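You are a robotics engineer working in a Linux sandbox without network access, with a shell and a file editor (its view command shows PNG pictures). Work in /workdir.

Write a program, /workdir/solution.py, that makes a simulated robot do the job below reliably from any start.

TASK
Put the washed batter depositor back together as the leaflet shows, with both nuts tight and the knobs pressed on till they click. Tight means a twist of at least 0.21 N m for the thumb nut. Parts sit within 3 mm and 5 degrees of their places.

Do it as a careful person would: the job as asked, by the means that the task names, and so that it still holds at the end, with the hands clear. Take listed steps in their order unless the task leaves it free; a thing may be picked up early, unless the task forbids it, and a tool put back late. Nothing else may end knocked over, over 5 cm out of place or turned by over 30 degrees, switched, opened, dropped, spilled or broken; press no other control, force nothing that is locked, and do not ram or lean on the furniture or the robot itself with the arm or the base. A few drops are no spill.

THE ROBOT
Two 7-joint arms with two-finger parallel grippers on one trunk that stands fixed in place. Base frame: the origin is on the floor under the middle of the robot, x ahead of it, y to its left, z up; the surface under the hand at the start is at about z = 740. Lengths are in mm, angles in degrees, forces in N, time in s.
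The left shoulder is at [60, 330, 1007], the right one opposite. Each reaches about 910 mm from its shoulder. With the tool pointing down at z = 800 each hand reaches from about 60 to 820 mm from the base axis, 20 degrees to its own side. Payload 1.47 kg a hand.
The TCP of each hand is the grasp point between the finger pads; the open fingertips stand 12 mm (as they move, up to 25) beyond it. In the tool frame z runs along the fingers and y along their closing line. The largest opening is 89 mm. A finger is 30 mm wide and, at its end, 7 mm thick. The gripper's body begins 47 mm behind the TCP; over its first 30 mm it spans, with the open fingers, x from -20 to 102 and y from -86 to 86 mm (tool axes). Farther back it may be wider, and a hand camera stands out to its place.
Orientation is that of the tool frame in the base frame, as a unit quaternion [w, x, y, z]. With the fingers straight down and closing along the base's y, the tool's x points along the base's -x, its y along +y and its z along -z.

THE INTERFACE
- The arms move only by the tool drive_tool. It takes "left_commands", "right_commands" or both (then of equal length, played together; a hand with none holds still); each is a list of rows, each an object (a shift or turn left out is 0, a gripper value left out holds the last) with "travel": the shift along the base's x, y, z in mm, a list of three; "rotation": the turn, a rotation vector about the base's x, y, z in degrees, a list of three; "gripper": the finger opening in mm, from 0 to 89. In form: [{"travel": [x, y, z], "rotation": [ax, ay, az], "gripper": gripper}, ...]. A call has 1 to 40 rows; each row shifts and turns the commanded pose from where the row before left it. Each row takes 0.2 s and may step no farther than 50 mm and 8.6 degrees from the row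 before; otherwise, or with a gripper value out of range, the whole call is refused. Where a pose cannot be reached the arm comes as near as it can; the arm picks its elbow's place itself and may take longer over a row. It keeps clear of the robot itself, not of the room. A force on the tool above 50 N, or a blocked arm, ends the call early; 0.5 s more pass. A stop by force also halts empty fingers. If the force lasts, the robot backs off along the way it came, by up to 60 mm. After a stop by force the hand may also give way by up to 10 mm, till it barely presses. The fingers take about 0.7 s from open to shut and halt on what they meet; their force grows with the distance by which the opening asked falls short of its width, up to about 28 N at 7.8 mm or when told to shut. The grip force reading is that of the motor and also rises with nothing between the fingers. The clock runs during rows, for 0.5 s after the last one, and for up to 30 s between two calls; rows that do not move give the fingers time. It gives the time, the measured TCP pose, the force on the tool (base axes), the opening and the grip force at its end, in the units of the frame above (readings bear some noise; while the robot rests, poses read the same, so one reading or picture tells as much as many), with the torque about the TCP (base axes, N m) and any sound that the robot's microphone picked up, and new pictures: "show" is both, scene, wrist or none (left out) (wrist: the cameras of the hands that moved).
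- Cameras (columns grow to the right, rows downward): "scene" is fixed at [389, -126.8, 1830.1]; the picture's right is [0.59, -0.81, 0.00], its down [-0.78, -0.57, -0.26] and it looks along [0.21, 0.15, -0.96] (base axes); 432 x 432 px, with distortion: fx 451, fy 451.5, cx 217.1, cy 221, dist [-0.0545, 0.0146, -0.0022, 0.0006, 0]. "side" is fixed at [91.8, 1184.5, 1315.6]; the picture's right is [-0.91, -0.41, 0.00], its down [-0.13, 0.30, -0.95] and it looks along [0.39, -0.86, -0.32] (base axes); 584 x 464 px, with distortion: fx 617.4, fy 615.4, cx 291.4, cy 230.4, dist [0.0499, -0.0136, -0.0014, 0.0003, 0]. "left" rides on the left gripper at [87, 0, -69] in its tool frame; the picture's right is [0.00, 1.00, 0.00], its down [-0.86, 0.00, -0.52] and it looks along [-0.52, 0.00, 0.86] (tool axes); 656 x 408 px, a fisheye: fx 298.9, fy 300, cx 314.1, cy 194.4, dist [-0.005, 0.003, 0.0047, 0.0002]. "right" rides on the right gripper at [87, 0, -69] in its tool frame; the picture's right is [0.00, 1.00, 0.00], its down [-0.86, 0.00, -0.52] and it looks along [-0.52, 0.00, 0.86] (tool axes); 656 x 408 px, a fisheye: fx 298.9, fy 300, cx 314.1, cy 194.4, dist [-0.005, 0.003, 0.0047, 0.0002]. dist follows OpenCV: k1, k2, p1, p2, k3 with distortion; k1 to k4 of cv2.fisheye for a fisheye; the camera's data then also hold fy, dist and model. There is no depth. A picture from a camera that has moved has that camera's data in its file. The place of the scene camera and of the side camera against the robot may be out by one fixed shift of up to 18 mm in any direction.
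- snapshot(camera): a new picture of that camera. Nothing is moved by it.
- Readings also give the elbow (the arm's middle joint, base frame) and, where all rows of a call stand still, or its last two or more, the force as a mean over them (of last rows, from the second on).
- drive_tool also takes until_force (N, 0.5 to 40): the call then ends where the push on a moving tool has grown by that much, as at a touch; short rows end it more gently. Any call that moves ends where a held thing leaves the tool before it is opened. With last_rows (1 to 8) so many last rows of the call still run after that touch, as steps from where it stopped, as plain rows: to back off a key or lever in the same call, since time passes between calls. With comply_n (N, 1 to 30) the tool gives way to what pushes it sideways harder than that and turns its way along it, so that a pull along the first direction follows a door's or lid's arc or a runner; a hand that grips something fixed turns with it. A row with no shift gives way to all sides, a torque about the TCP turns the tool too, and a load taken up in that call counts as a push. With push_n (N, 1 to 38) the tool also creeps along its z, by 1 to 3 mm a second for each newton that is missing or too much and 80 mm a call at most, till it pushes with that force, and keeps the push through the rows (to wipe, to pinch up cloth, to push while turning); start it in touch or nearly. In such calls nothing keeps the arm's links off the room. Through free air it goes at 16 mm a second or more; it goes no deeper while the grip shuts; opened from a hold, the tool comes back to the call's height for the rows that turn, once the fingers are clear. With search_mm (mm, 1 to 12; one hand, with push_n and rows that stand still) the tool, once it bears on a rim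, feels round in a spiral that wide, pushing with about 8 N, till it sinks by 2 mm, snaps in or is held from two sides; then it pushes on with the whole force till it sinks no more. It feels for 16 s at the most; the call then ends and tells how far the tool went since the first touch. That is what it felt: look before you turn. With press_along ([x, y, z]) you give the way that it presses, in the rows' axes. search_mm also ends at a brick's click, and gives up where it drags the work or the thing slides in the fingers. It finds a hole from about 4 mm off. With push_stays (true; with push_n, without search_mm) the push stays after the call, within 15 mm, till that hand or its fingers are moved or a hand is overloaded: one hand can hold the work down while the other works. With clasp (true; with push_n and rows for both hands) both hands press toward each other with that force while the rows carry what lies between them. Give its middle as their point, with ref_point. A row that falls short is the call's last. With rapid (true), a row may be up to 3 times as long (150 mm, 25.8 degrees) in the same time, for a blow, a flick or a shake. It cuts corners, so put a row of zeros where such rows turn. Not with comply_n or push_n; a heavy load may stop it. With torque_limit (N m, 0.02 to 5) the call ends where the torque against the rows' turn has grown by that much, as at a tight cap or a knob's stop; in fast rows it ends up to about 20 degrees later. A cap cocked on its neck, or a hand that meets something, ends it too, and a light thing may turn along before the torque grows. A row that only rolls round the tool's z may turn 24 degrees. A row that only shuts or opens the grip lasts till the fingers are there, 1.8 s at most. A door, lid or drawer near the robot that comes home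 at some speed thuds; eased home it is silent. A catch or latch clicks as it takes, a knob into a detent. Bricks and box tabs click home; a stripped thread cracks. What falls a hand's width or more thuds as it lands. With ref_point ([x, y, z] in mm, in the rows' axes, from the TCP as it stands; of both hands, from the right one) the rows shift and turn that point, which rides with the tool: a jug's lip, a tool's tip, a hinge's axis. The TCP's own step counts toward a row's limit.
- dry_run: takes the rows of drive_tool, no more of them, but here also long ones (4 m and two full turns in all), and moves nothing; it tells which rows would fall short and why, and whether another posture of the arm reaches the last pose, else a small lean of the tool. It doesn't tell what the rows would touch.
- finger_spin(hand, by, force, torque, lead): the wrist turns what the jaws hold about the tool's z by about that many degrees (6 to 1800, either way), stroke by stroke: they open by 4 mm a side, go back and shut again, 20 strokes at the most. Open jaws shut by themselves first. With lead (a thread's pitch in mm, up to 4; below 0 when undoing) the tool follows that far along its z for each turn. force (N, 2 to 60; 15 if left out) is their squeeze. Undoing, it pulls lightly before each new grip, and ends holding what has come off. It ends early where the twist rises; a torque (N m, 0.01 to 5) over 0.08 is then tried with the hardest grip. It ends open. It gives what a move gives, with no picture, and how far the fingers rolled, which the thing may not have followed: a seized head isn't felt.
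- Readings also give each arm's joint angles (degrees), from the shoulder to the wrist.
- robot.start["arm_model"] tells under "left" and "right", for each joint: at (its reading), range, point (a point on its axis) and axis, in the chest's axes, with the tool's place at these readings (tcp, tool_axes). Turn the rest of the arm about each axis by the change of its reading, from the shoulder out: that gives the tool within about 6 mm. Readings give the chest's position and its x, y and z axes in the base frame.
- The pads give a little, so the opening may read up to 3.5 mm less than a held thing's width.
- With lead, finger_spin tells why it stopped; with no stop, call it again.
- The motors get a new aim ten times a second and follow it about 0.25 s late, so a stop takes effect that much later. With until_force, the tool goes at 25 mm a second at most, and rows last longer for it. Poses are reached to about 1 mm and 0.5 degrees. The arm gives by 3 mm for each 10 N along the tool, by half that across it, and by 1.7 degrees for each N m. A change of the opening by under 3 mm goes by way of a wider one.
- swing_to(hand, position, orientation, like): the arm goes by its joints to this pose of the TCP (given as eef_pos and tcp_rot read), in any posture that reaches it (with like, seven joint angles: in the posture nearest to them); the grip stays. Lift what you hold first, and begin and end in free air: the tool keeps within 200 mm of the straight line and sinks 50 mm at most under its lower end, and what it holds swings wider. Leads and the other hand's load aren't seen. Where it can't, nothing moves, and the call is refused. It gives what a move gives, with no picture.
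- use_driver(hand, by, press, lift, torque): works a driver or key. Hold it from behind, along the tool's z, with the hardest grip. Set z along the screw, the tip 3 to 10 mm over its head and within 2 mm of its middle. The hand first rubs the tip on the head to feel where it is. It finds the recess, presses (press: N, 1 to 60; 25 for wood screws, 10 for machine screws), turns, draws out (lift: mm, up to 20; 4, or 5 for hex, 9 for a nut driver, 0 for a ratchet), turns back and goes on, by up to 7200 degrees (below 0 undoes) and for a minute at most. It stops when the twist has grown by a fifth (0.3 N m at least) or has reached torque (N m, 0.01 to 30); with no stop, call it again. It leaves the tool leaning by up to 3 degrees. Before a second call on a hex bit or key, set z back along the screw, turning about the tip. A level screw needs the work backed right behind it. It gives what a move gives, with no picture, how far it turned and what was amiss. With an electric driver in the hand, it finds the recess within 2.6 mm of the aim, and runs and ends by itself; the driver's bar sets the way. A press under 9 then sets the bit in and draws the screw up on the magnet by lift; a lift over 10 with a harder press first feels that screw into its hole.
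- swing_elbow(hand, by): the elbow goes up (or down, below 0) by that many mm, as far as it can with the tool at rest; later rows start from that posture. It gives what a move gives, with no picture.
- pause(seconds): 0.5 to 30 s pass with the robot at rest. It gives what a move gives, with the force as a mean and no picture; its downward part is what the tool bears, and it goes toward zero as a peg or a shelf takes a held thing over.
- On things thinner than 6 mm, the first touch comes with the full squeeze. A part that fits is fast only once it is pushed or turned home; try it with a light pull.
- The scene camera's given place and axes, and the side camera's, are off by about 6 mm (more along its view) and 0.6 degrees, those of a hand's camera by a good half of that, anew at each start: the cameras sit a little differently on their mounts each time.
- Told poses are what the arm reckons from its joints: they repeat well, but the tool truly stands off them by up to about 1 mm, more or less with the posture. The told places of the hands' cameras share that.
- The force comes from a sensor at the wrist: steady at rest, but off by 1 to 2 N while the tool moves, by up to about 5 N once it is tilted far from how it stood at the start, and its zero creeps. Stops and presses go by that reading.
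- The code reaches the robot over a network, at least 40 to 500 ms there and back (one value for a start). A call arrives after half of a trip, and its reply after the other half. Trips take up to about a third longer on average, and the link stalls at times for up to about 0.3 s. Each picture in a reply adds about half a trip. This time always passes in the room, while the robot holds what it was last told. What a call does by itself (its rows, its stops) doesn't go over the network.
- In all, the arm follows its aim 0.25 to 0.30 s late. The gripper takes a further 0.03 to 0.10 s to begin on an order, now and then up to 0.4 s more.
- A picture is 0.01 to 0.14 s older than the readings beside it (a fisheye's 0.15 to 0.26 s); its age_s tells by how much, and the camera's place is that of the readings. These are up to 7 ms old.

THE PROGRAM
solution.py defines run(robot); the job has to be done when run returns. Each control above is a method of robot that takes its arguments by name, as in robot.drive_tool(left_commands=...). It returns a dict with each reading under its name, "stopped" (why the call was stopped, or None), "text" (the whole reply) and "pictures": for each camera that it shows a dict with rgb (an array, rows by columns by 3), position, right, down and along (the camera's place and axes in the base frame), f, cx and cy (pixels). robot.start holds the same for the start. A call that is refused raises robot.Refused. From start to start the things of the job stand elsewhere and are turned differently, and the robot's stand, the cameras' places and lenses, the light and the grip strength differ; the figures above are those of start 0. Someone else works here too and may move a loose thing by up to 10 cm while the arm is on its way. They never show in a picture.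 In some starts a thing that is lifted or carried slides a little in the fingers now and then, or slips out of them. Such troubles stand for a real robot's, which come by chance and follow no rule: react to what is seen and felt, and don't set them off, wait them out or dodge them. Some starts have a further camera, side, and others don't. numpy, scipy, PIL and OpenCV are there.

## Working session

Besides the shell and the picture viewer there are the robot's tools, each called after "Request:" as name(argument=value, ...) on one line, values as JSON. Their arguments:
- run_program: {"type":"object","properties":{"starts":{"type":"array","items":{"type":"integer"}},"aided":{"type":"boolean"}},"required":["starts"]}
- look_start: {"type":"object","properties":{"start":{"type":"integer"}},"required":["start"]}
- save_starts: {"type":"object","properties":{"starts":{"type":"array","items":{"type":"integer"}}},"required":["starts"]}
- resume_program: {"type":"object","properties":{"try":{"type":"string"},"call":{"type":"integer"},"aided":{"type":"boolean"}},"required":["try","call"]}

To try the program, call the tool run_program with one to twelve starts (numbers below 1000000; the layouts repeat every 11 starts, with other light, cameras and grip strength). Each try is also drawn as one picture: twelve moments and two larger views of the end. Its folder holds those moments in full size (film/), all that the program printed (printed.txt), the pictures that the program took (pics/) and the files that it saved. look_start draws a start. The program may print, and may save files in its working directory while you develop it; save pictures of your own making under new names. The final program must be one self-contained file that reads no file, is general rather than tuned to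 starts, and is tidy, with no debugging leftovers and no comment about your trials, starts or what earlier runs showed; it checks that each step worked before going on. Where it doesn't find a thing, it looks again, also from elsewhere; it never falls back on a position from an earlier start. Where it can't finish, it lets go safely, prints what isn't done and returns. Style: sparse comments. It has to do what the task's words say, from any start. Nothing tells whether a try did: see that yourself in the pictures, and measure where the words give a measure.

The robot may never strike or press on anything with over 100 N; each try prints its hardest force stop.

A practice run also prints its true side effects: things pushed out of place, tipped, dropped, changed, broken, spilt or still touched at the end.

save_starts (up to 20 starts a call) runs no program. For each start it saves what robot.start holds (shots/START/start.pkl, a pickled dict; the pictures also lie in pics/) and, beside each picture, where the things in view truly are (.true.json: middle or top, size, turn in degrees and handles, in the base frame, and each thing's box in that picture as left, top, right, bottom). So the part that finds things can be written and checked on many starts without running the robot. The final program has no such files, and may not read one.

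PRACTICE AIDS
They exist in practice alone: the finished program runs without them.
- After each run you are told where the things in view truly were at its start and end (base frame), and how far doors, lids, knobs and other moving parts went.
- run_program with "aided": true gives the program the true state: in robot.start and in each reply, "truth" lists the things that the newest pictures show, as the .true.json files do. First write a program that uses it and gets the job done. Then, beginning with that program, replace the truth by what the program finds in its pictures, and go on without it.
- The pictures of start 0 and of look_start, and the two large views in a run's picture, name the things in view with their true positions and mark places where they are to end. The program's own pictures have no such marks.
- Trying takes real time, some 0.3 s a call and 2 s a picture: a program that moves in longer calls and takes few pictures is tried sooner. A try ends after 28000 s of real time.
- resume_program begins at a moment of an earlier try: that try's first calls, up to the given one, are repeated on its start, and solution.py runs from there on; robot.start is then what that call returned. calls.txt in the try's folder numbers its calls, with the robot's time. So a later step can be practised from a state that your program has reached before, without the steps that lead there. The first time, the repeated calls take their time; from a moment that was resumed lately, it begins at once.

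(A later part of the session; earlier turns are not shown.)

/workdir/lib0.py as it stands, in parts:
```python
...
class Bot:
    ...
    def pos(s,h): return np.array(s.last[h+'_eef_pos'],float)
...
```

View /workdir/v/a.png

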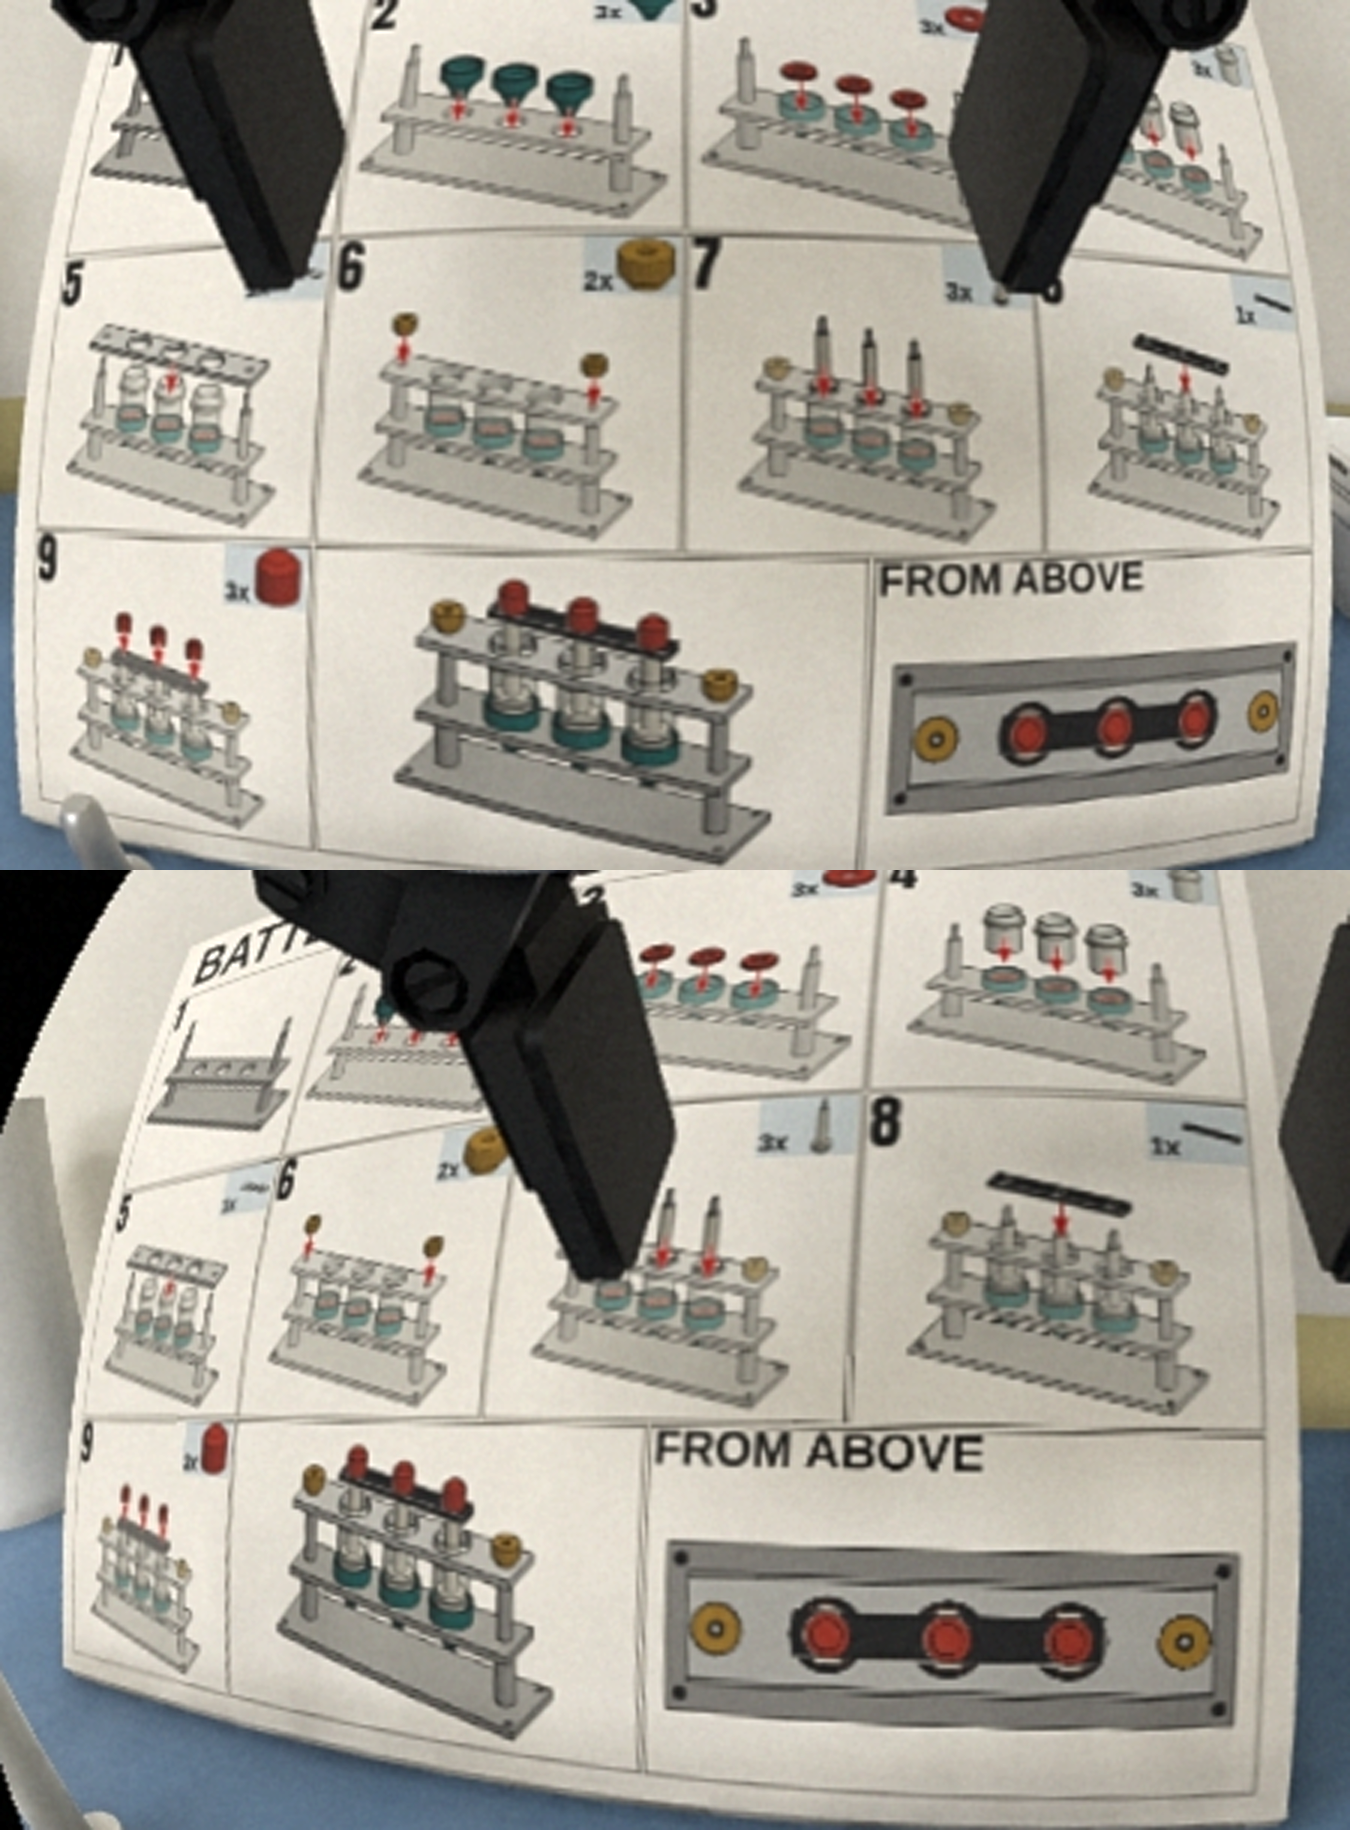

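```bash
cd /workdir; cat > cam.py <<'E'
import numpy as np, cv2, json, pickle
class Cam:
    def __init__(s,p):
        s.pos=np.array(p['position'],float)
        M=np.array([p['right'],p['down'],p['along']],float)
        u,_,vt=np.linalg.svd(M); s.R=u@vt
        s.f=np.array([p['f'],p.get('fy',p['f'])]); s.c=np.array([p['cx'],p['cy']])
        s.dist=np.array(p.get('dist',[0]*5),float); s.fish=p.get('model')=='fisheye'
        s.rgb=p.get('rgb')
    def proj(s,P):
        P=np.asarray(P,float); X=(P-s.pos)@s.R.T
        k=s.dist
        if s.fish:
            r=np.hypot(X[...,0],X[...,1])+1e-9; t=np.arctan2(r,X[...,2]); t2=t*t
            d=t*(1+t2*(k[0]+t2*(k[1]+t2*(k[2]+t2*k[3]))))
            xy=X[...,:2]*(d/r)[...,None]
        else:
            x=X[...,0]/X[...,2]; y=X[...,1]/X[...,2]; r2=x*x+y*y
            a=1+r2*(k[0]+r2*(k[1]+r2*k[4]))
            xy=np.stack([x*a+2*k[2]*x*y+k[3]*(r2+2*x*x),y*a+k[2]*(r2+2*y*y)+2*k[3]*x*y],-1)
        return xy*s.f+s.c
    def ray(s,uv):
        m=(np.asarray(uv,float)-s.c)/s.f; k=s.dist
        if s.fish:
            d=np.linalg.norm(m,axis=-1)+1e-12; t=d.copy()
            for _ in range(8):
                t2=t*t; t=d/(1+t2*(k[0]+t2*(k[1]+t2*(k[2]+t2*k[3]))))
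            v=np.concatenate([m*(np.sin(t)/d)[...,None],np.cos(t)[...,None]],-1)
        else:
            x,y=m[...,0].copy(),m[...,1].copy()
            for _ in range(8):
                r2=x*x+y*y; a=1+r2*(k[0]+r2*(k[1]+r2*k[4]))
                x,y=(m[...,0]-2*k[2]*x*y-k[3]*(r2+2*x*x))/a,(m[...,1]-k[2]*(r2+2*y*y)-2*k[3]*x*y)/a
            v=np.stack([x,y,np.ones_like(x)],-1); v/=np.linalg.norm(v,axis=-1,keepdims=True)
        return v@s.R
    def hit(s,uv,z):
        v=s.ray(uv); return s.pos+v*((z-s.pos[2])/v[...,2])[...,None]
def load(path):
    p=json.load(open(path[:-4]+'.json')); p['rgb']=cv2.imread(path)[...,::-1].copy(); return Cam(p)
E
python3 - <<'E'
from cam import *
out=[]
for i in (0,3):
    d=pickle.load(open(f'shots/{i}/start.pkl','rb')); c=Cam(d['pictures']['side'])
    t=np.array(d['left_eef_pos'])
    # rectify on the vertical plane y = tcp y
    xs=np.arange(-200,200,0.5); zs=np.arange(330,-50,-0.5)
    X,Z=np.meshgrid(xs,zs); P=np.stack([X+t[0],X*0+t[1],Z+t[2]],-1)
    uv=c.proj(P).astype(np.float32); im=cv2.remap(c.rgb[...,::-1],uv[...,0],uv[...,1],cv2.INTER_CUBIC)
    im=cv2.convertScaleAbs(im,alpha=1.5)
    for x in range(-200,200,50): cv2.line(im,((x+200)*2,0),((x+200)*2,760),(0,255,255) if x==0 else (0,120,0),1)
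    for z in range(-50,330,50): cv2.line(im,(0,(330-z)*2),(800,(330-z)*2),(0,255,255) if z==0 else (0,120,0),1)
    out.append(im)
cv2.imwrite('v/a.png',np.hstack(out))
E
```

```text
(no output)
```

View /workdir/v/a.png

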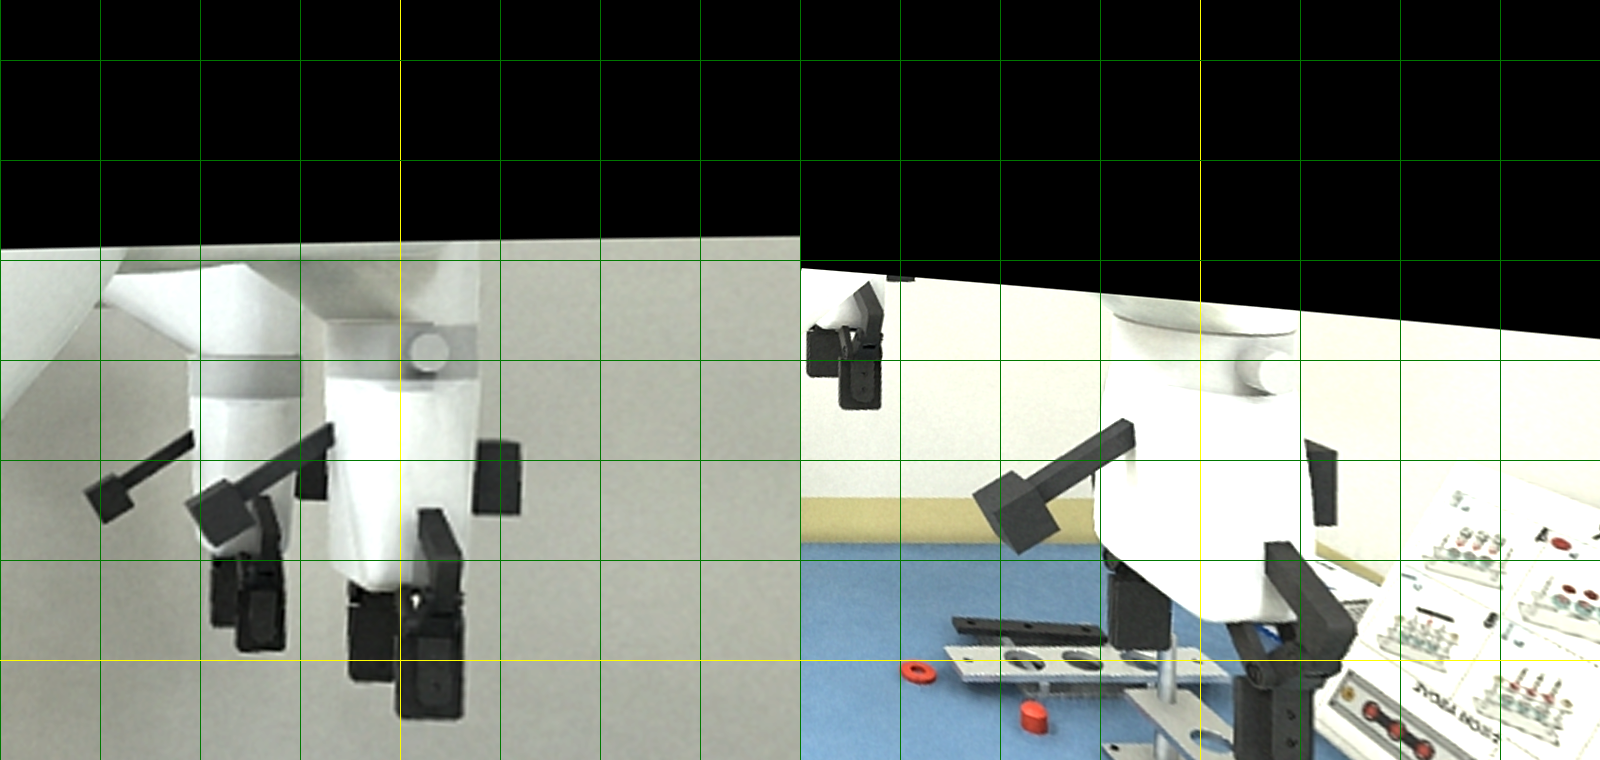

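```bash
cd /workdir; cat > lib0.py <<'E'
import numpy as np, cv2, pickle
from scipy.spatial.transform import Rotation as Rot
UP=np.array([0,0,1.])
def q2R(q): return Rot.from_quat([q[1],q[2],q[3],q[0]])
def axes(psi,tilt):
    a,t=np.radians([psi,tilt]); u=np.array([np.cos(a),np.sin(a),0])
    return np.column_stack([u*np.cos(t)+UP*np.sin(t),np.cross(u,UP),u*np.sin(t)-UP*np.cos(t)])
class Bot:
    def __init__(s,robot):
        s.r=robot; s.last=robot.start; s.log=[]
        s.ang={}
        for h in('left','right'):
            y=s.rot(h).as_matrix()[:,1]; psi=np.degrees(np.arctan2(y[0],-y[1])); j=s.last[h+'_joint angles'][6]
            want=(-j+30) if h=='right' else (j-30)
            s.ang[h]=want+(psi-want+180)%360-180
    def pos(s,h): return np.array(s.last[h+'_eef_pos'],float)
    def rot(s,h): return q2R(s.last[h+'_tcp_rot'])
    def angles(s,h):
        M=s.rot(h).as_matrix(); y=M[:,1]; psi=np.degrees(np.arctan2(y[0],-y[1]))
        psi=s.ang[h]+(psi-s.ang[h]+180)%360-180
        return psi,np.degrees(np.arctan2(M[2,0],-M[2,2]))
    def rows(s,h,p,psi=None,tilt=None,g=None,step=40):
        p0=s.pos(h); a0,t0=s.angles(h); R0=s.rot(h)
        psi=a0 if psi is None else psi; tilt=t0 if tilt is None else tilt
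        d=np.array(p,float)-p0
        n=int(max(1,np.ceil(np.linalg.norm(d)/step),np.ceil(np.hypot(psi-a0,tilt-t0)/8)))
        out=[]
        for i in range(1,n+1):
            R=Rot.from_matrix(axes(a0+(psi-a0)*i/n,t0+(tilt-t0)*i/n))
            row={'travel':(d/n).tolist(),'rotation':(R*R0.inv()).as_rotvec(degrees=True).tolist()}; R0=R
            if g is not None: row['gripper']=float(g)
            out.append(row)
        s.ang[h]=psi
        return out
    def drive(s,h,rows,**k):
        while rows:
            s.last=s.r.drive_tool(**{h+'_commands':rows[:40]},**k); rows=rows[40:]
        return s.last
    def rep(s,h,tag=''):
        r=s.last
        extra=[l for l in r['text'].split('\n') if not l.startswith(('left','right','chest','clock'))]
        print(tag,h,r['clock'],r[h+'_eef_pos'],np.round(s.angles(h),1),r['stopped'],'J',[int(x) for x in r[h+'_joint angles']],'F',r[h+'_wrist_force'],'w',r[h+'_width'],r[h+'_grasp_force'],extra)
    def move(s,h,p,psi=None,tilt=None,g=None,step=40,**k):
        r=s.drive(h,s.rows(h,p,psi,tilt,g,step),**k); s.rep(h,'move %s'%np.round(p,1))
        return r
    def grip(s,h,g):
        s.drive(h,[{'gripper':float(g)}]); s.rep(h,'grip %s'%g)
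    def snap(s,c,truth=False):
        r=s.r.snapshot(camera=c); p=r['pictures'][c]
        s.log.append((c,p,{k:v for k,v in s.last.items() if k not in('pictures','text')},r.get('truth')))
        if truth: print('   truth',[(t['name'],t['centre']) for t in r['truth']])
        return p
    def save(s): pickle.dump(s.log,open('log.pkl','wb'))
E
cat > e1.py <<'E'
def run(robot):
    b=Bot(robot)
    h='right'
    b.move('left',[350,420,1100],-30,20)
    b.move(h,[550,-100,1000],20,31); b.snap(h,1)
    b.move(h,[640,8,950],0,31); b.snap(h,1)
    b.move(h,[640,8,950],45,31); b.snap(h)
    b.move(h,[640,-112,950],0,31); b.snap(h,1)
    b.move(h,[640,-112,1000],0,0)
    b.move(h,[600,-112,930],180,0); b.snap(h)
    b.move(h,[640,-112,1000],90,0)
    b.move(h,[640,-242,950],0,31); b.snap(h,1)
    b.move(h,[640,-315,850],0,31); b.snap(h,1)
    b.move(h,[640,-242,850],0,31); b.snap(h)
    b.move(h,[740,-170,850],0,31); b.snap(h,1)
    b.move(h,[740,-170,1000],0,31)
    b.move(h,[540,-50,1000],0,31)
    b.move(h,[540,-30,850],0,31); b.snap(h,1)
    b.move(h,[420,-190,800],0,31); b.snap(h,1)
    b.move(h,[420,-190,1000],0,31)
    b.move(h,[350,-400,1100],30,20)
    h='left'
    b.move(h,[460,340,920],0,31); b.snap(h,1)
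    b.move(h,[620,400,900],0,31); b.snap(h,1)
    b.move(h,[620,400,900],0,0); b.snap(h)
    b.move(h,[500,155,950],0,31)
    b.move(h,[500,155,840],0,31); b.snap(h,1)
    for g in (70,50,30,10,0):
        b.grip(h,g); b.snap(h)
    b.save()
E
cat lib0.py e1.py > solution.py
```

```text
(no output)
```

Request:
run_program(starts=[0], aided=true)

```text
start 0: the program ran to its end; ended at 63 s after 48 calls; force stops 0; side effects: none; picture: runs/003_start0/film.png
truly, at the start (base frame, mm): nozzle middle [584.0, -50.0, 757.0], turned 10.0 degrees; seal ring middle [436.0, 208.0, 743.0], turned -164.0 degrees; barrel middle [502.0, 320.0, 772.0], turned 96.0 degrees; piston middle [505.0, 390.0, 792.0], turned -132.0 degrees; nozzle middle [537.0, 155.0, 762.0], turned 76.0 degrees; seal ring middle [446.0, -207.0, 743.0], turned 72.0 degrees; barrel middle [655.0, 441.0, 772.0], turned 47.0 degrees; piston middle [612.0, 361.0, 792.0], turned 122.0 degrees; nozzle middle [598.0, 49.0, 762.0], turned 139.0 degrees; seal ring middle [589.0, -5.0, 743.0], turned 10.0 degrees; barrel middle [736.0, 363.0, 772.0], turned -138.0 degrees; piston middle [770.0, 143.0, 792.0], turned 53.0 degrees; clamp plate middle [678.0, -242.0, 760.0], turned 0.0 degrees; push bar middle [680.0, -315.0, 760.0], turned 6.0 degrees; knob middle [504.0, -138.0, 750.0], turned 168.0 degrees; knob middle [469.0, 96.0, 750.0], turned -28.0 degrees
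truly, at the end (base frame, mm): nozzle middle [584.0, -50.0, 757.0], turned 10.0 degrees; seal ring middle [436.0, 208.0, 743.0], turned -164.0 degrees; barrel middle [502.0, 320.0, 772.0], turned 96.0 degrees; piston middle [505.0, 390.0, 792.0], turned -132.0 degrees; nozzle middle [537.0, 155.0, 762.0], turned 76.0 degrees; seal ring middle [446.0, -207.0, 743.0], turned 72.0 degrees; barrel middle [655.0, 441.0, 772.0], turned 47.0 degrees; piston middle [612.0, 361.0, 792.0], turned 122.0 degrees; nozzle middle [598.0, 49.0, 762.0], turned 139.0 degrees; seal ring middle [589.0, -5.0, 743.0], turned 10.0 degrees; barrel middle [736.0, 363.0, 772.0], turned -138.0 degrees; piston middle [770.0, 143.0, 792.0], turned 53.0 degrees; clamp plate middle [678.0, -242.0, 760.0], turned 0.0 degrees; push bar middle [680.0, -315.0, 760.0], turned 6.0 degrees; knob middle [504.0, -138.0, 750.0], turned 168.0 degrees; knob middle [469.0, 96.0, 750.0], turned -28.0 degrees
6.0, -207.0, 743.0]), ('barrel', [655.0, 441.0, 772.0]), ('piston', [612.0, 361.0, 792.0]), ('nozzle', [598.0, 49.0, 762.0]), ('seal ring', [589.0, -5.0, 743.0]), ('barrel', [736.0, 363.0, 772.0]), ('piston', [770.0, 143.0, 792.0]), ('clamp plate', [678.0, -242.0, 760.0]), ('push bar', [680.0, -315.0, 760.0]), ('knob', [504.0, -138.0, 750.0]), ('knob', [469.0, 96.0, 750.0])]
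move [620 400 900] left 53.3 [620.2, 400.4, 901.3] [-0.1 -0. ] None J [9, 22, -19, 100, 8, 58, -12] F [0.1, 0.0, 0.3] w 88.8 0.2 ['hardest press of base, trunk or arm so far: 63 N', 'stops so far: 1']
move [500 155 950] left 55.6 [499.3, 154.7, 950.2] [ 0.  31.2] None J [21, -13, 1, 144, -31, 22, 49] F [0.3, -0.7, 0.1] w 88.8 0.1 ['hardest press of base, trunk or arm so far: 63 N', 'stops so far: 1']
move [500 155 840] left 56.8 [500.6, 155.4, 840.9] [ 0.1 31.1] None J [13, 4, 4, 142, -72, 9, 87] F [0.2, -0.3, -0.1] w 88.8 0.0 ['hardest press of base, trunk or arm so far: 63 N', 'stops so far: 1']
   truth [('nozzle', [584.0, -50.0, 757.0]), ('seal ring', [436.0, 208.0, 743.0]), ('barrel', [502.0, 320.0, 772.0]), ('piston', [505.0, 390.0, 792.0]), ('nozzle', [537.0, 155.0, 762.0]), ('seal ring', [446.0, -207.0, 743.0]), ('barrel', [655.0, 441.0, 772.0]), ('piston', [612.0, 361.0, 792.0]), ('nozzle', [598.0, 49.0, 762.0]), ('seal ring', [589.0, -5.0, 743.0]), ('barrel', [736.0, 363.0, 772.0]), ('piston', [770.0, 143.0, 792.0]), ('clamp plate', [678.0, -242.0, 760.0]), ('push bar', [680.0, -315.0, 760.0]), ('knob', [504.0, -138.0, 750.0]), ('knob', [469.0, 96.0, 750.0])]
grip 70 left 58.0 [499.8, 155.7, 840.2] [ 0. 31.] None J [13, 4, 4, 142, -72, 9, 87] F [-0.1, -0.4, 0.0] w 70.0 0.1 ['hardest press of base, trunk or arm so far: 63 N', 'stops so far: 1']
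grip 50 left 59.2 [499.8, 155.7, 840.3] [ 0. 31.] None J [13, 4, 4, 142, -72, 9, 87] F [0.0, -0.4, 0.0] w 50.2 0.1 ['hardest press of base, trunk or arm so far: 63 N', 'stops so far: 1']
grip 30 left 60.6 [499.8, 155.7, 840.3] [ 0. 31.] None J [13, 4, 4, 142, -72, 9, 87] F [0.2, -0.2, 0.0] w 30.0 0.1 ['hardest press of base, trunk or arm so far: 63 N', 'stops so far: 1']
grip 10 left 61.8 [499.8, 155.6, 840.3] [ 0. 31.] None J [13, 4, 4, 142, -72, 9, 87] F [0.1, -0.5, 0.1] w 9.9 0.1 ['hardest press of base, trunk or arm so far: 63 N', 'stops so far: 1']
grip 0 left 63.0 [499.8, 155.7, 840.3] [ 0. 31.] None J [13, 4, 4, 142, -72, 9, 87] F [0.1, -0.4, 0.0] w 0.0 22.6 ['hardest press of base, trunk or arm so far: 63 N', 'stops so far: 1']
```

```bash
cd /workdir; grep -v truth runs/003_start0/printed.txt | cut -c1-330; grep truth runs/003_start0/printed.txt | awk '{print gsub(/\(/,"(")}' | xargs; ls runs/003_start0
```

```text
move [ 350  420 1100] left 4.4 [350.0, 419.3, 1099.9] [-29.9  20.1] None J [6, -49, -22, 136, -3, 75, -40] F [0.3, 0.0, 0.0] w 88.8 0.1 []
move [ 550 -100 1000] right 9.3 [550.4, -99.5, 999.6] [20. 31.] None J [35, -5, -10, 130, -9, 24, 13] F [0.3, -0.3, -0.2] w 88.8 0.0 []
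move [640   8 950] right 11.2 [638.9, 9.5, 950.2] [ 0.1 31. ] None J [45, 24, -13, 98, -21, 33, 49] F [0.2, -0.1, -0.1] w 88.8 0.0 []
move [640   8 950] right 13.3 [640.6, 7.7, 951.2] [45.1 31.2] None J [13, 22, 17, 103, 5, 25, -22] F [0.3, -0.2, 0.0] w 88.8 0.0 []
move [ 640 -112  950] right 15.3 [638.9, -111.5, 949.1] [ 0.  31.2] None J [33, 13, -11, 114, -21, 24, 40] F [-0.3, 0.0, 0.1] w 88.8 0.0 []
move [ 640 -112 1000] right 17.7 [640.5, -112.7, 1000.8] [-0.1 -0.1] None J [23, 30, -4, 69, 2, 79, 19] F [0.1, 0.0, 0.2] w 88.8 0.0 []
move [ 600 -112  930] right 23.7 [599.3, -112.3, 928.5] [180.   -0.3] None J [1, 24, 24, 93, -11, 64, -150] F [0.0, 0.3, 0.1] w 88.8 0.1 []
move [ 640 -112 1000] right 26.9 [640.3, -112.0, 1001.0] [90.  0.] None J [13, 30, 10, 70, -5, 79, -66] F [-0.2, 0.0, 0.1] w 88.8 0.0 []
move [ 640 -242  950] right 29.9 [640.5, -242.3, 951.0] [ 0.1 31.1] None J [14, 6, -5, 124, -12, 18, 19] F [-0.3, -0.1, -0.2] w 88.8 0.1 []
move [ 640 -315  850] right 31.5 [639.9, -314.3, 849.3] [ 0.2 31. ] None J [2, 17, -1, 129, -4, 1, 5] F [-0.2, 0.2, 0.1] w 88.8 0.0 []
move [ 640 -242  850] right 33.5 [640.3, -243.0, 850.5] [-0.3 31.1] None J [22, 19, -14, 128, -9, 2, 20] F [-0.4, -0.3, -0.2] w 88.8 0.0 []
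move [ 740 -170  850] right 35.9 [740.9, -170.4, 850.1] [ 0.1 31. ] None J [25, 36, -12, 99, -3, 14, 19] F [0.1, -0.3, -0.3] w 88.8 0.1 []
move [ 740 -170 1000] right 38.2 [739.0, -169.0, 999.4] [ 0.1 31. ] None J [25, 24, -13, 92, -4, 34, 17] F [-0.2, 0.0, -0.1] w 88.8 0.0 []
move [ 540  -50 1000] right 40.1 [540.0, -50.8, 999.7] [-0.3 30.9] None J [45, 0, -11, 121, -29, 36, 55] F [-0.1, -0.2, 0.0] w 88.8 0.1 []
move [540 -30 850] right 41.5 [539.7, -29.5, 850.1] [ 0.1 31.1] None J [47, 16, -14, 125, -47, 17, 77] F [-0.7, -0.3, -0.3] w 88.8 0.0 []
move [ 420 -190  800] right 43.5 [419.3, -190.1, 799.9] [ 0.1 31.2] None J [44, 0, -29, 153, -109, 8, 122] F [0.0, -0.1, -0.1] w 88.8 0.1 []
move [ 420 -190 1000] right 45.5 [419.6, -190.3, 1000.5] [-0.1 30.9] None J [55, -40, -25, 152, -46, 47, 59] F [0.1, -0.2, 0.3] w 88.8 0.0 []
move [ 350 -400 1100] right 47.6 [415.5, -208.1, 1010.5] [ 2.6 30.3] stopped in row 3 (right hand): the arm was blocked (forearm on something outside); the commanded pose is now the measured one J [53, -44, -25, 152, -44, 48, 51] F [0.3, -0.1, 0.3] w 88.8 0.1 ['the right forearm leant on something, up to 64 N', 'hardest press of
move [460 340 920] left 49.5 [459.3, 340.0, 919.9] [-0.1 30.7] None J [0, -25, -1, 163, 0, 11, -2] F [0.1, -0.5, 0.0] w 88.8 0.0 ['hardest press of base, trunk or arm so far: 63 N', 'stops so far: 1']
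move [620 400 900] left 51.7 [620.2, 399.6, 899.4] [ 0.2 31.2] None J [7, 9, -12, 131, 26, 10, -29] F [0.1, -0.4, -0.3] w 88.8 0.1 ['hardest press of base, trunk or arm so far: 63 N', 'stops so far: 1']
move [620 400 900] left 53.3 [620.2, 400.4, 901.3] [-0.1 -0. ] None J [9, 22, -19, 100, 8, 58, -12] F [0.1, 0.0, 0.3] w 88.8 0.2 ['hardest press of base, trunk or arm so far: 63 N', 'stops so far: 1']
move [500 155 950] left 55.6 [499.3, 154.7, 950.2] [ 0.  31.2] None J [21, -13, 1, 144, -31, 22, 49] F [0.3, -0.7, 0.1] w 88.8 0.1 ['hardest press of base, trunk or arm so far: 63 N', 'stops so far: 1']
move [500 155 840] left 56.8 [500.6, 155.4, 840.9] [ 0.1 31.1] None J [13, 4, 4, 142, -72, 9, 87] F [0.2, -0.3, -0.1] w 88.8 0.0 ['hardest press of base, trunk or arm so far: 63 N', 'stops so far: 1']
grip 70 left 58.0 [499.8, 155.7, 840.2] [ 0. 31.] None J [13, 4, 4, 142, -72, 9, 87] F [-0.1, -0.4, 0.0] w 70.0 0.1 ['hardest press of base, trunk or arm so far: 63 N', 'stops so far: 1']
grip 50 left 59.2 [499.8, 155.7, 840.3] [ 0. 31.] None J [13, 4, 4, 142, -72, 9, 87] F [0.0, -0.4, 0.0] w 50.2 0.1 ['hardest press of base, trunk or arm so far: 63 N', 'stops so far: 1']
grip 30 left 60.6 [499.8, 155.7, 840.3] [ 0. 31.] None J [13, 4, 4, 142, -72, 9, 87] F [0.2, -0.2, 0.0] w 30.0 0.1 ['hardest press of base, trunk or arm so far: 63 N', 'stops so far: 1']
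grip 10 left 61.8 [499.8, 155.6, 840.3] [ 0. 31.] None J [13, 4, 4, 142, -72, 9, 87] F [0.1, -0.5, 0.1] w 9.9 0.1 ['hardest press of base, trunk or arm so far: 63 N', 'stops so far: 1']
grip 0 left 63.0 [499.8, 155.7, 840.3] [ 0. 31.] None J [13, 4, 4, 142, -72, 9, 87] F [0.1, -0.4, 0.0] w 0.0 22.6 ['hardest press of base, trunk or arm so far: 63 N', 'stops so far: 1']
16 16 16 16 16 16 16 16 16 16 16
calls.txt
film
film.png
log.pkl
pics
printed.txt
solution.py
```

View /workdir/runs/003_start0/film.png

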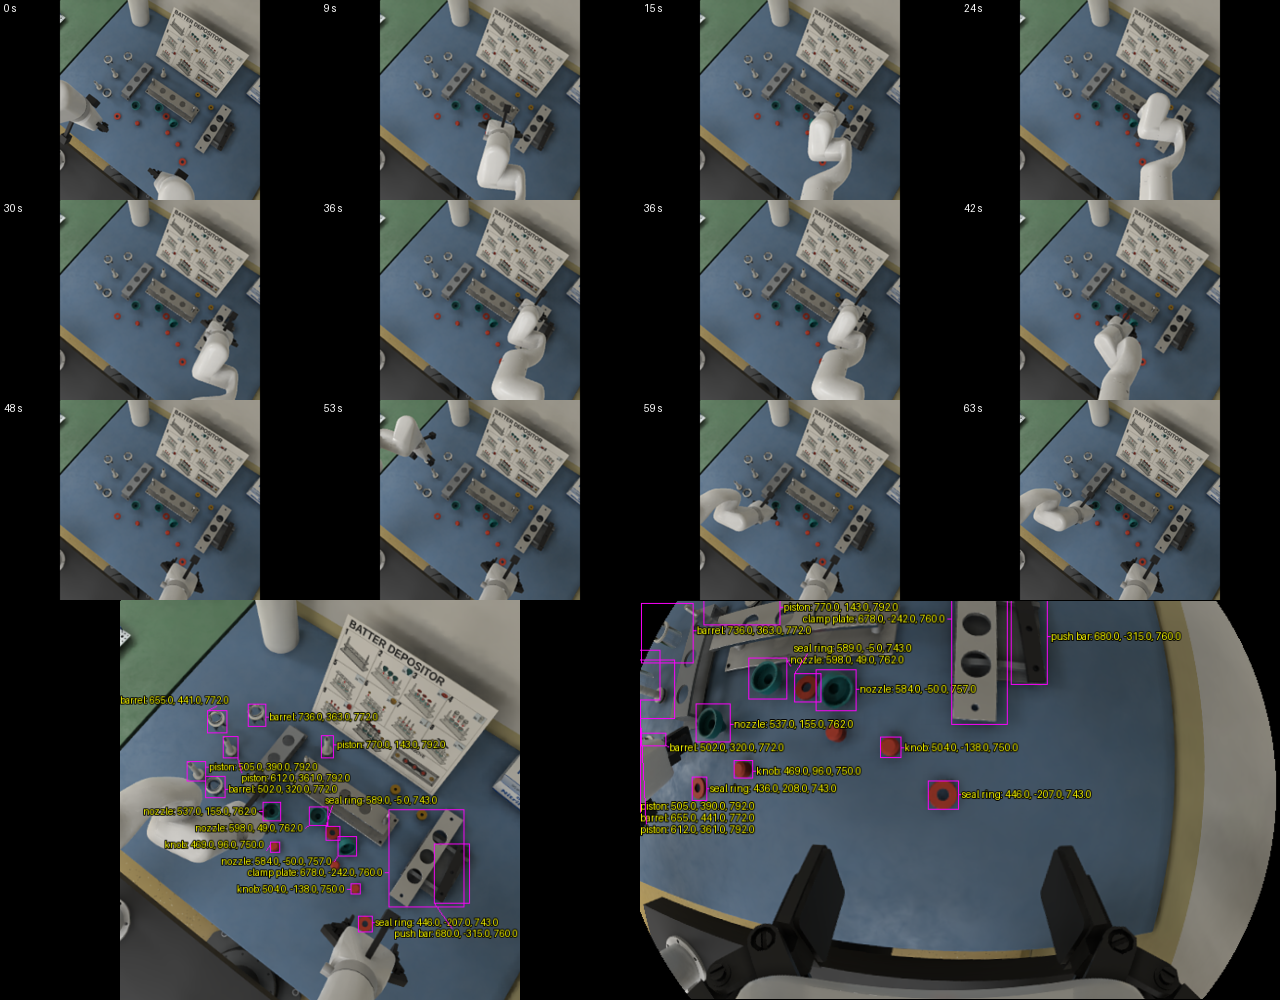

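```bash
cd /workdir; cat > ortho.py <<'E'
from cam import *
def ortho(c,z,x0,x1,y0,y1,res):
    xs=np.arange(x1,x0,-res); ys=np.arange(y1,y0,-res)
    X,Y=np.meshgrid(xs,ys,indexing='ij'); P=np.stack([X,Y,X*0+z],-1)
    uv=c.proj(P).astype(np.float32)
    return cv2.remap(np.ascontiguousarray(c.rgb[...,::-1]),uv[...,0],uv[...,1],cv2.INTER_CUBIC)
def grid(im,x0,x1,y0,y1,res,step,col=(0,255,255)):
    for x in range(int(np.ceil(x0/step)*step),int(x1),step):
        r=int(round((x1-x)/res)); cv2.line(im,(0,r),(im.shape[1],r),col,1); cv2.putText(im,str(x),(2,r-2),0,.4,(255,255,255))
    for y in range(int(np.ceil(y0/step)*step),int(y1),step):
        r=int(round((y1-y)/res)); cv2.line(im,(r,0),(r,im.shape[0]),col,1); cv2.putText(im,str(y),(r+2,12),0,.4,(255,255,255))
    return im
E
python3 - <<'E'
from ortho import *
out=[]
for i in (0,1):
    d=pickle.load(open(f'shots/{i}/start.pkl','rb')); c=Cam(d['pictures']['right'])
    a=(-100,1300,-1000,600,2)
    out.append(grid(cv2.convertScaleAbs(ortho(c,740,*a),alpha=1.5),*a,200))
cv2.imwrite('v/a.png',np.hstack(out))
L=pickle.load(open('runs/003_start0/log.pkl','rb'))
for c,p,r,t in L: print(c,r['right_elbow'],r['left_elbow'])
E
tail -c 1500 runs/003_start0/printed.txt | head -3; grep -o "the right forearm.*" runs/003_start0/printed.txt
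```

```text
right [83.9, -324.0, 1303.8] [-128.0, 370.1, 1234.0]
right [185.8, -219.9, 1253.0] [-128.0, 370.1, 1234.0]
right [212.1, -277.8, 1257.8] [-128.0, 370.1, 1234.0]
right [165.0, -274.1, 1280.0] [-128.0, 370.1, 1234.0]
right [226.1, -302.9, 1253.2] [-128.0, 370.1, 1234.0]
right [146.0, -313.1, 1292.0] [-128.0, 370.1, 1234.0]
right [200.1, -326.2, 1270.1] [-128.0, 370.1, 1234.0]
right [198.0, -286.9, 1267.0] [-128.0, 370.1, 1234.0]
right [260.0, -248.0, 1211.9] [-128.0, 370.1, 1234.0]
right [161.0, -240.9, 1273.1] [-128.0, 370.1, 1234.0]
right [109.0, -317.9, 1300.1] [-128.0, 370.1, 1234.0]
left [-25.1, -481.8, 1248.1] [-20.8, 332.0, 1293.9]
left [-25.1, -481.8, 1248.1] [158.2, 328.9, 1287.8]
left [-25.1, -481.8, 1248.1] [218.0, 319.8, 1259.0]
left [-25.2, -481.9, 1247.9] [130.9, 309.0, 1295.1]
left [-25.2, -481.9, 1247.9] [130.9, 309.0, 1295.1]
left [-25.2, -481.9, 1247.9] [130.9, 309.0, 1295.1]
left [-25.2, -481.9, 1247.9] [130.9, 309.0, 1295.1]
left [-25.2, -481.9, 1247.9] [130.9, 309.0, 1295.1]
left [-25.2, -481.9, 1247.9] [130.9, 309.0, 1295.1]
e', [584.0, -50.0, 757.0]), ('seal ring', [436.0, 208.0, 743.0]), ('barrel', [502.0, 320.0, 772.0]), ('piston', [505.0, 390.0, 792.0]), ('nozzle', [537.0, 155.0, 762.0]), ('seal ring', [446.0, -207.0, 743.0]), ('barrel', [655.0, 441.0, 772.0]), ('piston', [612.0, 361.0, 792.0]), ('nozzle', [598.0, 49.0, 762.0]), ('seal ring', [589.0, -5.0, 743.0]), ('barrel', [736.0, 363.0, 772.0]), ('piston', [770.0, 143.0, 792.0]), ('clamp plate', [678.0, -242.0, 760.0]), ('push bar', [680.0, -315.0, 760.0]), ('knob', [504.0, -138.0, 750.0]), ('knob', [469.0, 96.0, 750.0])]
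grip 70 left 58.0 [499.8, 155.7, 840.2] [ 0. 31.] None J [13, 4, 4, 142, -72, 9, 87] F [-0.1, -0.4, 0.0] w 70.0 0.1 ['hardest press of base, trunk or arm so far: 63 N', 'stops so far: 1']
grip 50 left 59.2 [499.8, 155.7, 840.3] [ 0. 31.] None J [13, 4, 4, 142, -72, 9, 87] F [0.0, -0.4, 0.0] w 50.2 0.1 ['hardest press of base, trunk or arm so far: 63 N', 'stops so far: 1']
the right forearm leant on something, up to 64 N', 'hardest press of base, trunk or arm so far: 63 N', 'stops so far: 1', 'stopped in row 3 (right hand): the arm was blocked (forearm on something outside); the commanded pose is now the measured one']
```

View /workdir/v/a.png

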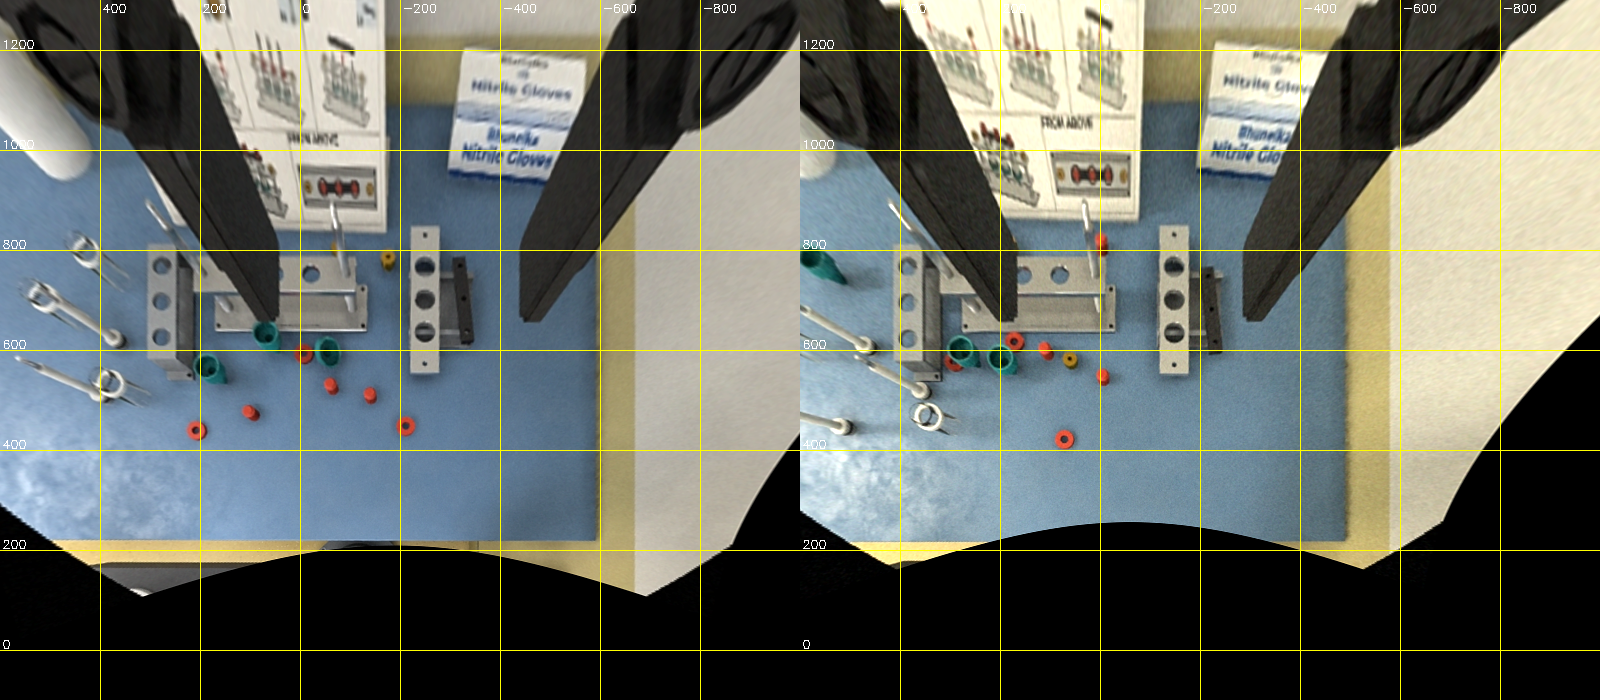

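```bash
cd /workdir; cat > mont.py <<'E'
import cv2,numpy as np
def mont(ims,cols,path,s=1.0,gain=1.0,labels=None):
    ims=[cv2.convertScaleAbs(cv2.resize(i,None,fx=s,fy=s,interpolation=cv2.INTER_CUBIC if s>=1 else cv2.INTER_AREA),alpha=gain) for i in ims]
    H=max(i.shape[0] for i in ims); W=max(i.shape[1] for i in ims)
    o=np.zeros((H*((len(ims)+cols-1)//cols),W*cols,3),np.uint8)
    for k,i in enumerate(ims):
        r,c=divmod(k,cols); o[r*H:r*H+i.shape[0],c*W:c*W+i.shape[1]]=i
        cv2.putText(o,str(labels[k] if labels else k),(c*W+4,r*H+16),0,.55,(0,255,255),1)
    cv2.imwrite(path,o)
E
python3 - <<'E'
from ortho import *; from mont import *
L=pickle.load(open('runs/003_start0/log.pkl','rb'))
ims=[p['rgb'][...,::-1] for c,p,r,t in L]
mont(ims[:8],2,'v/a.png',1.2,1.4); mont(ims[8:16],2,'v/b.png',1.2,1.4,range(8,16))
E
```

```text
(no output)
```

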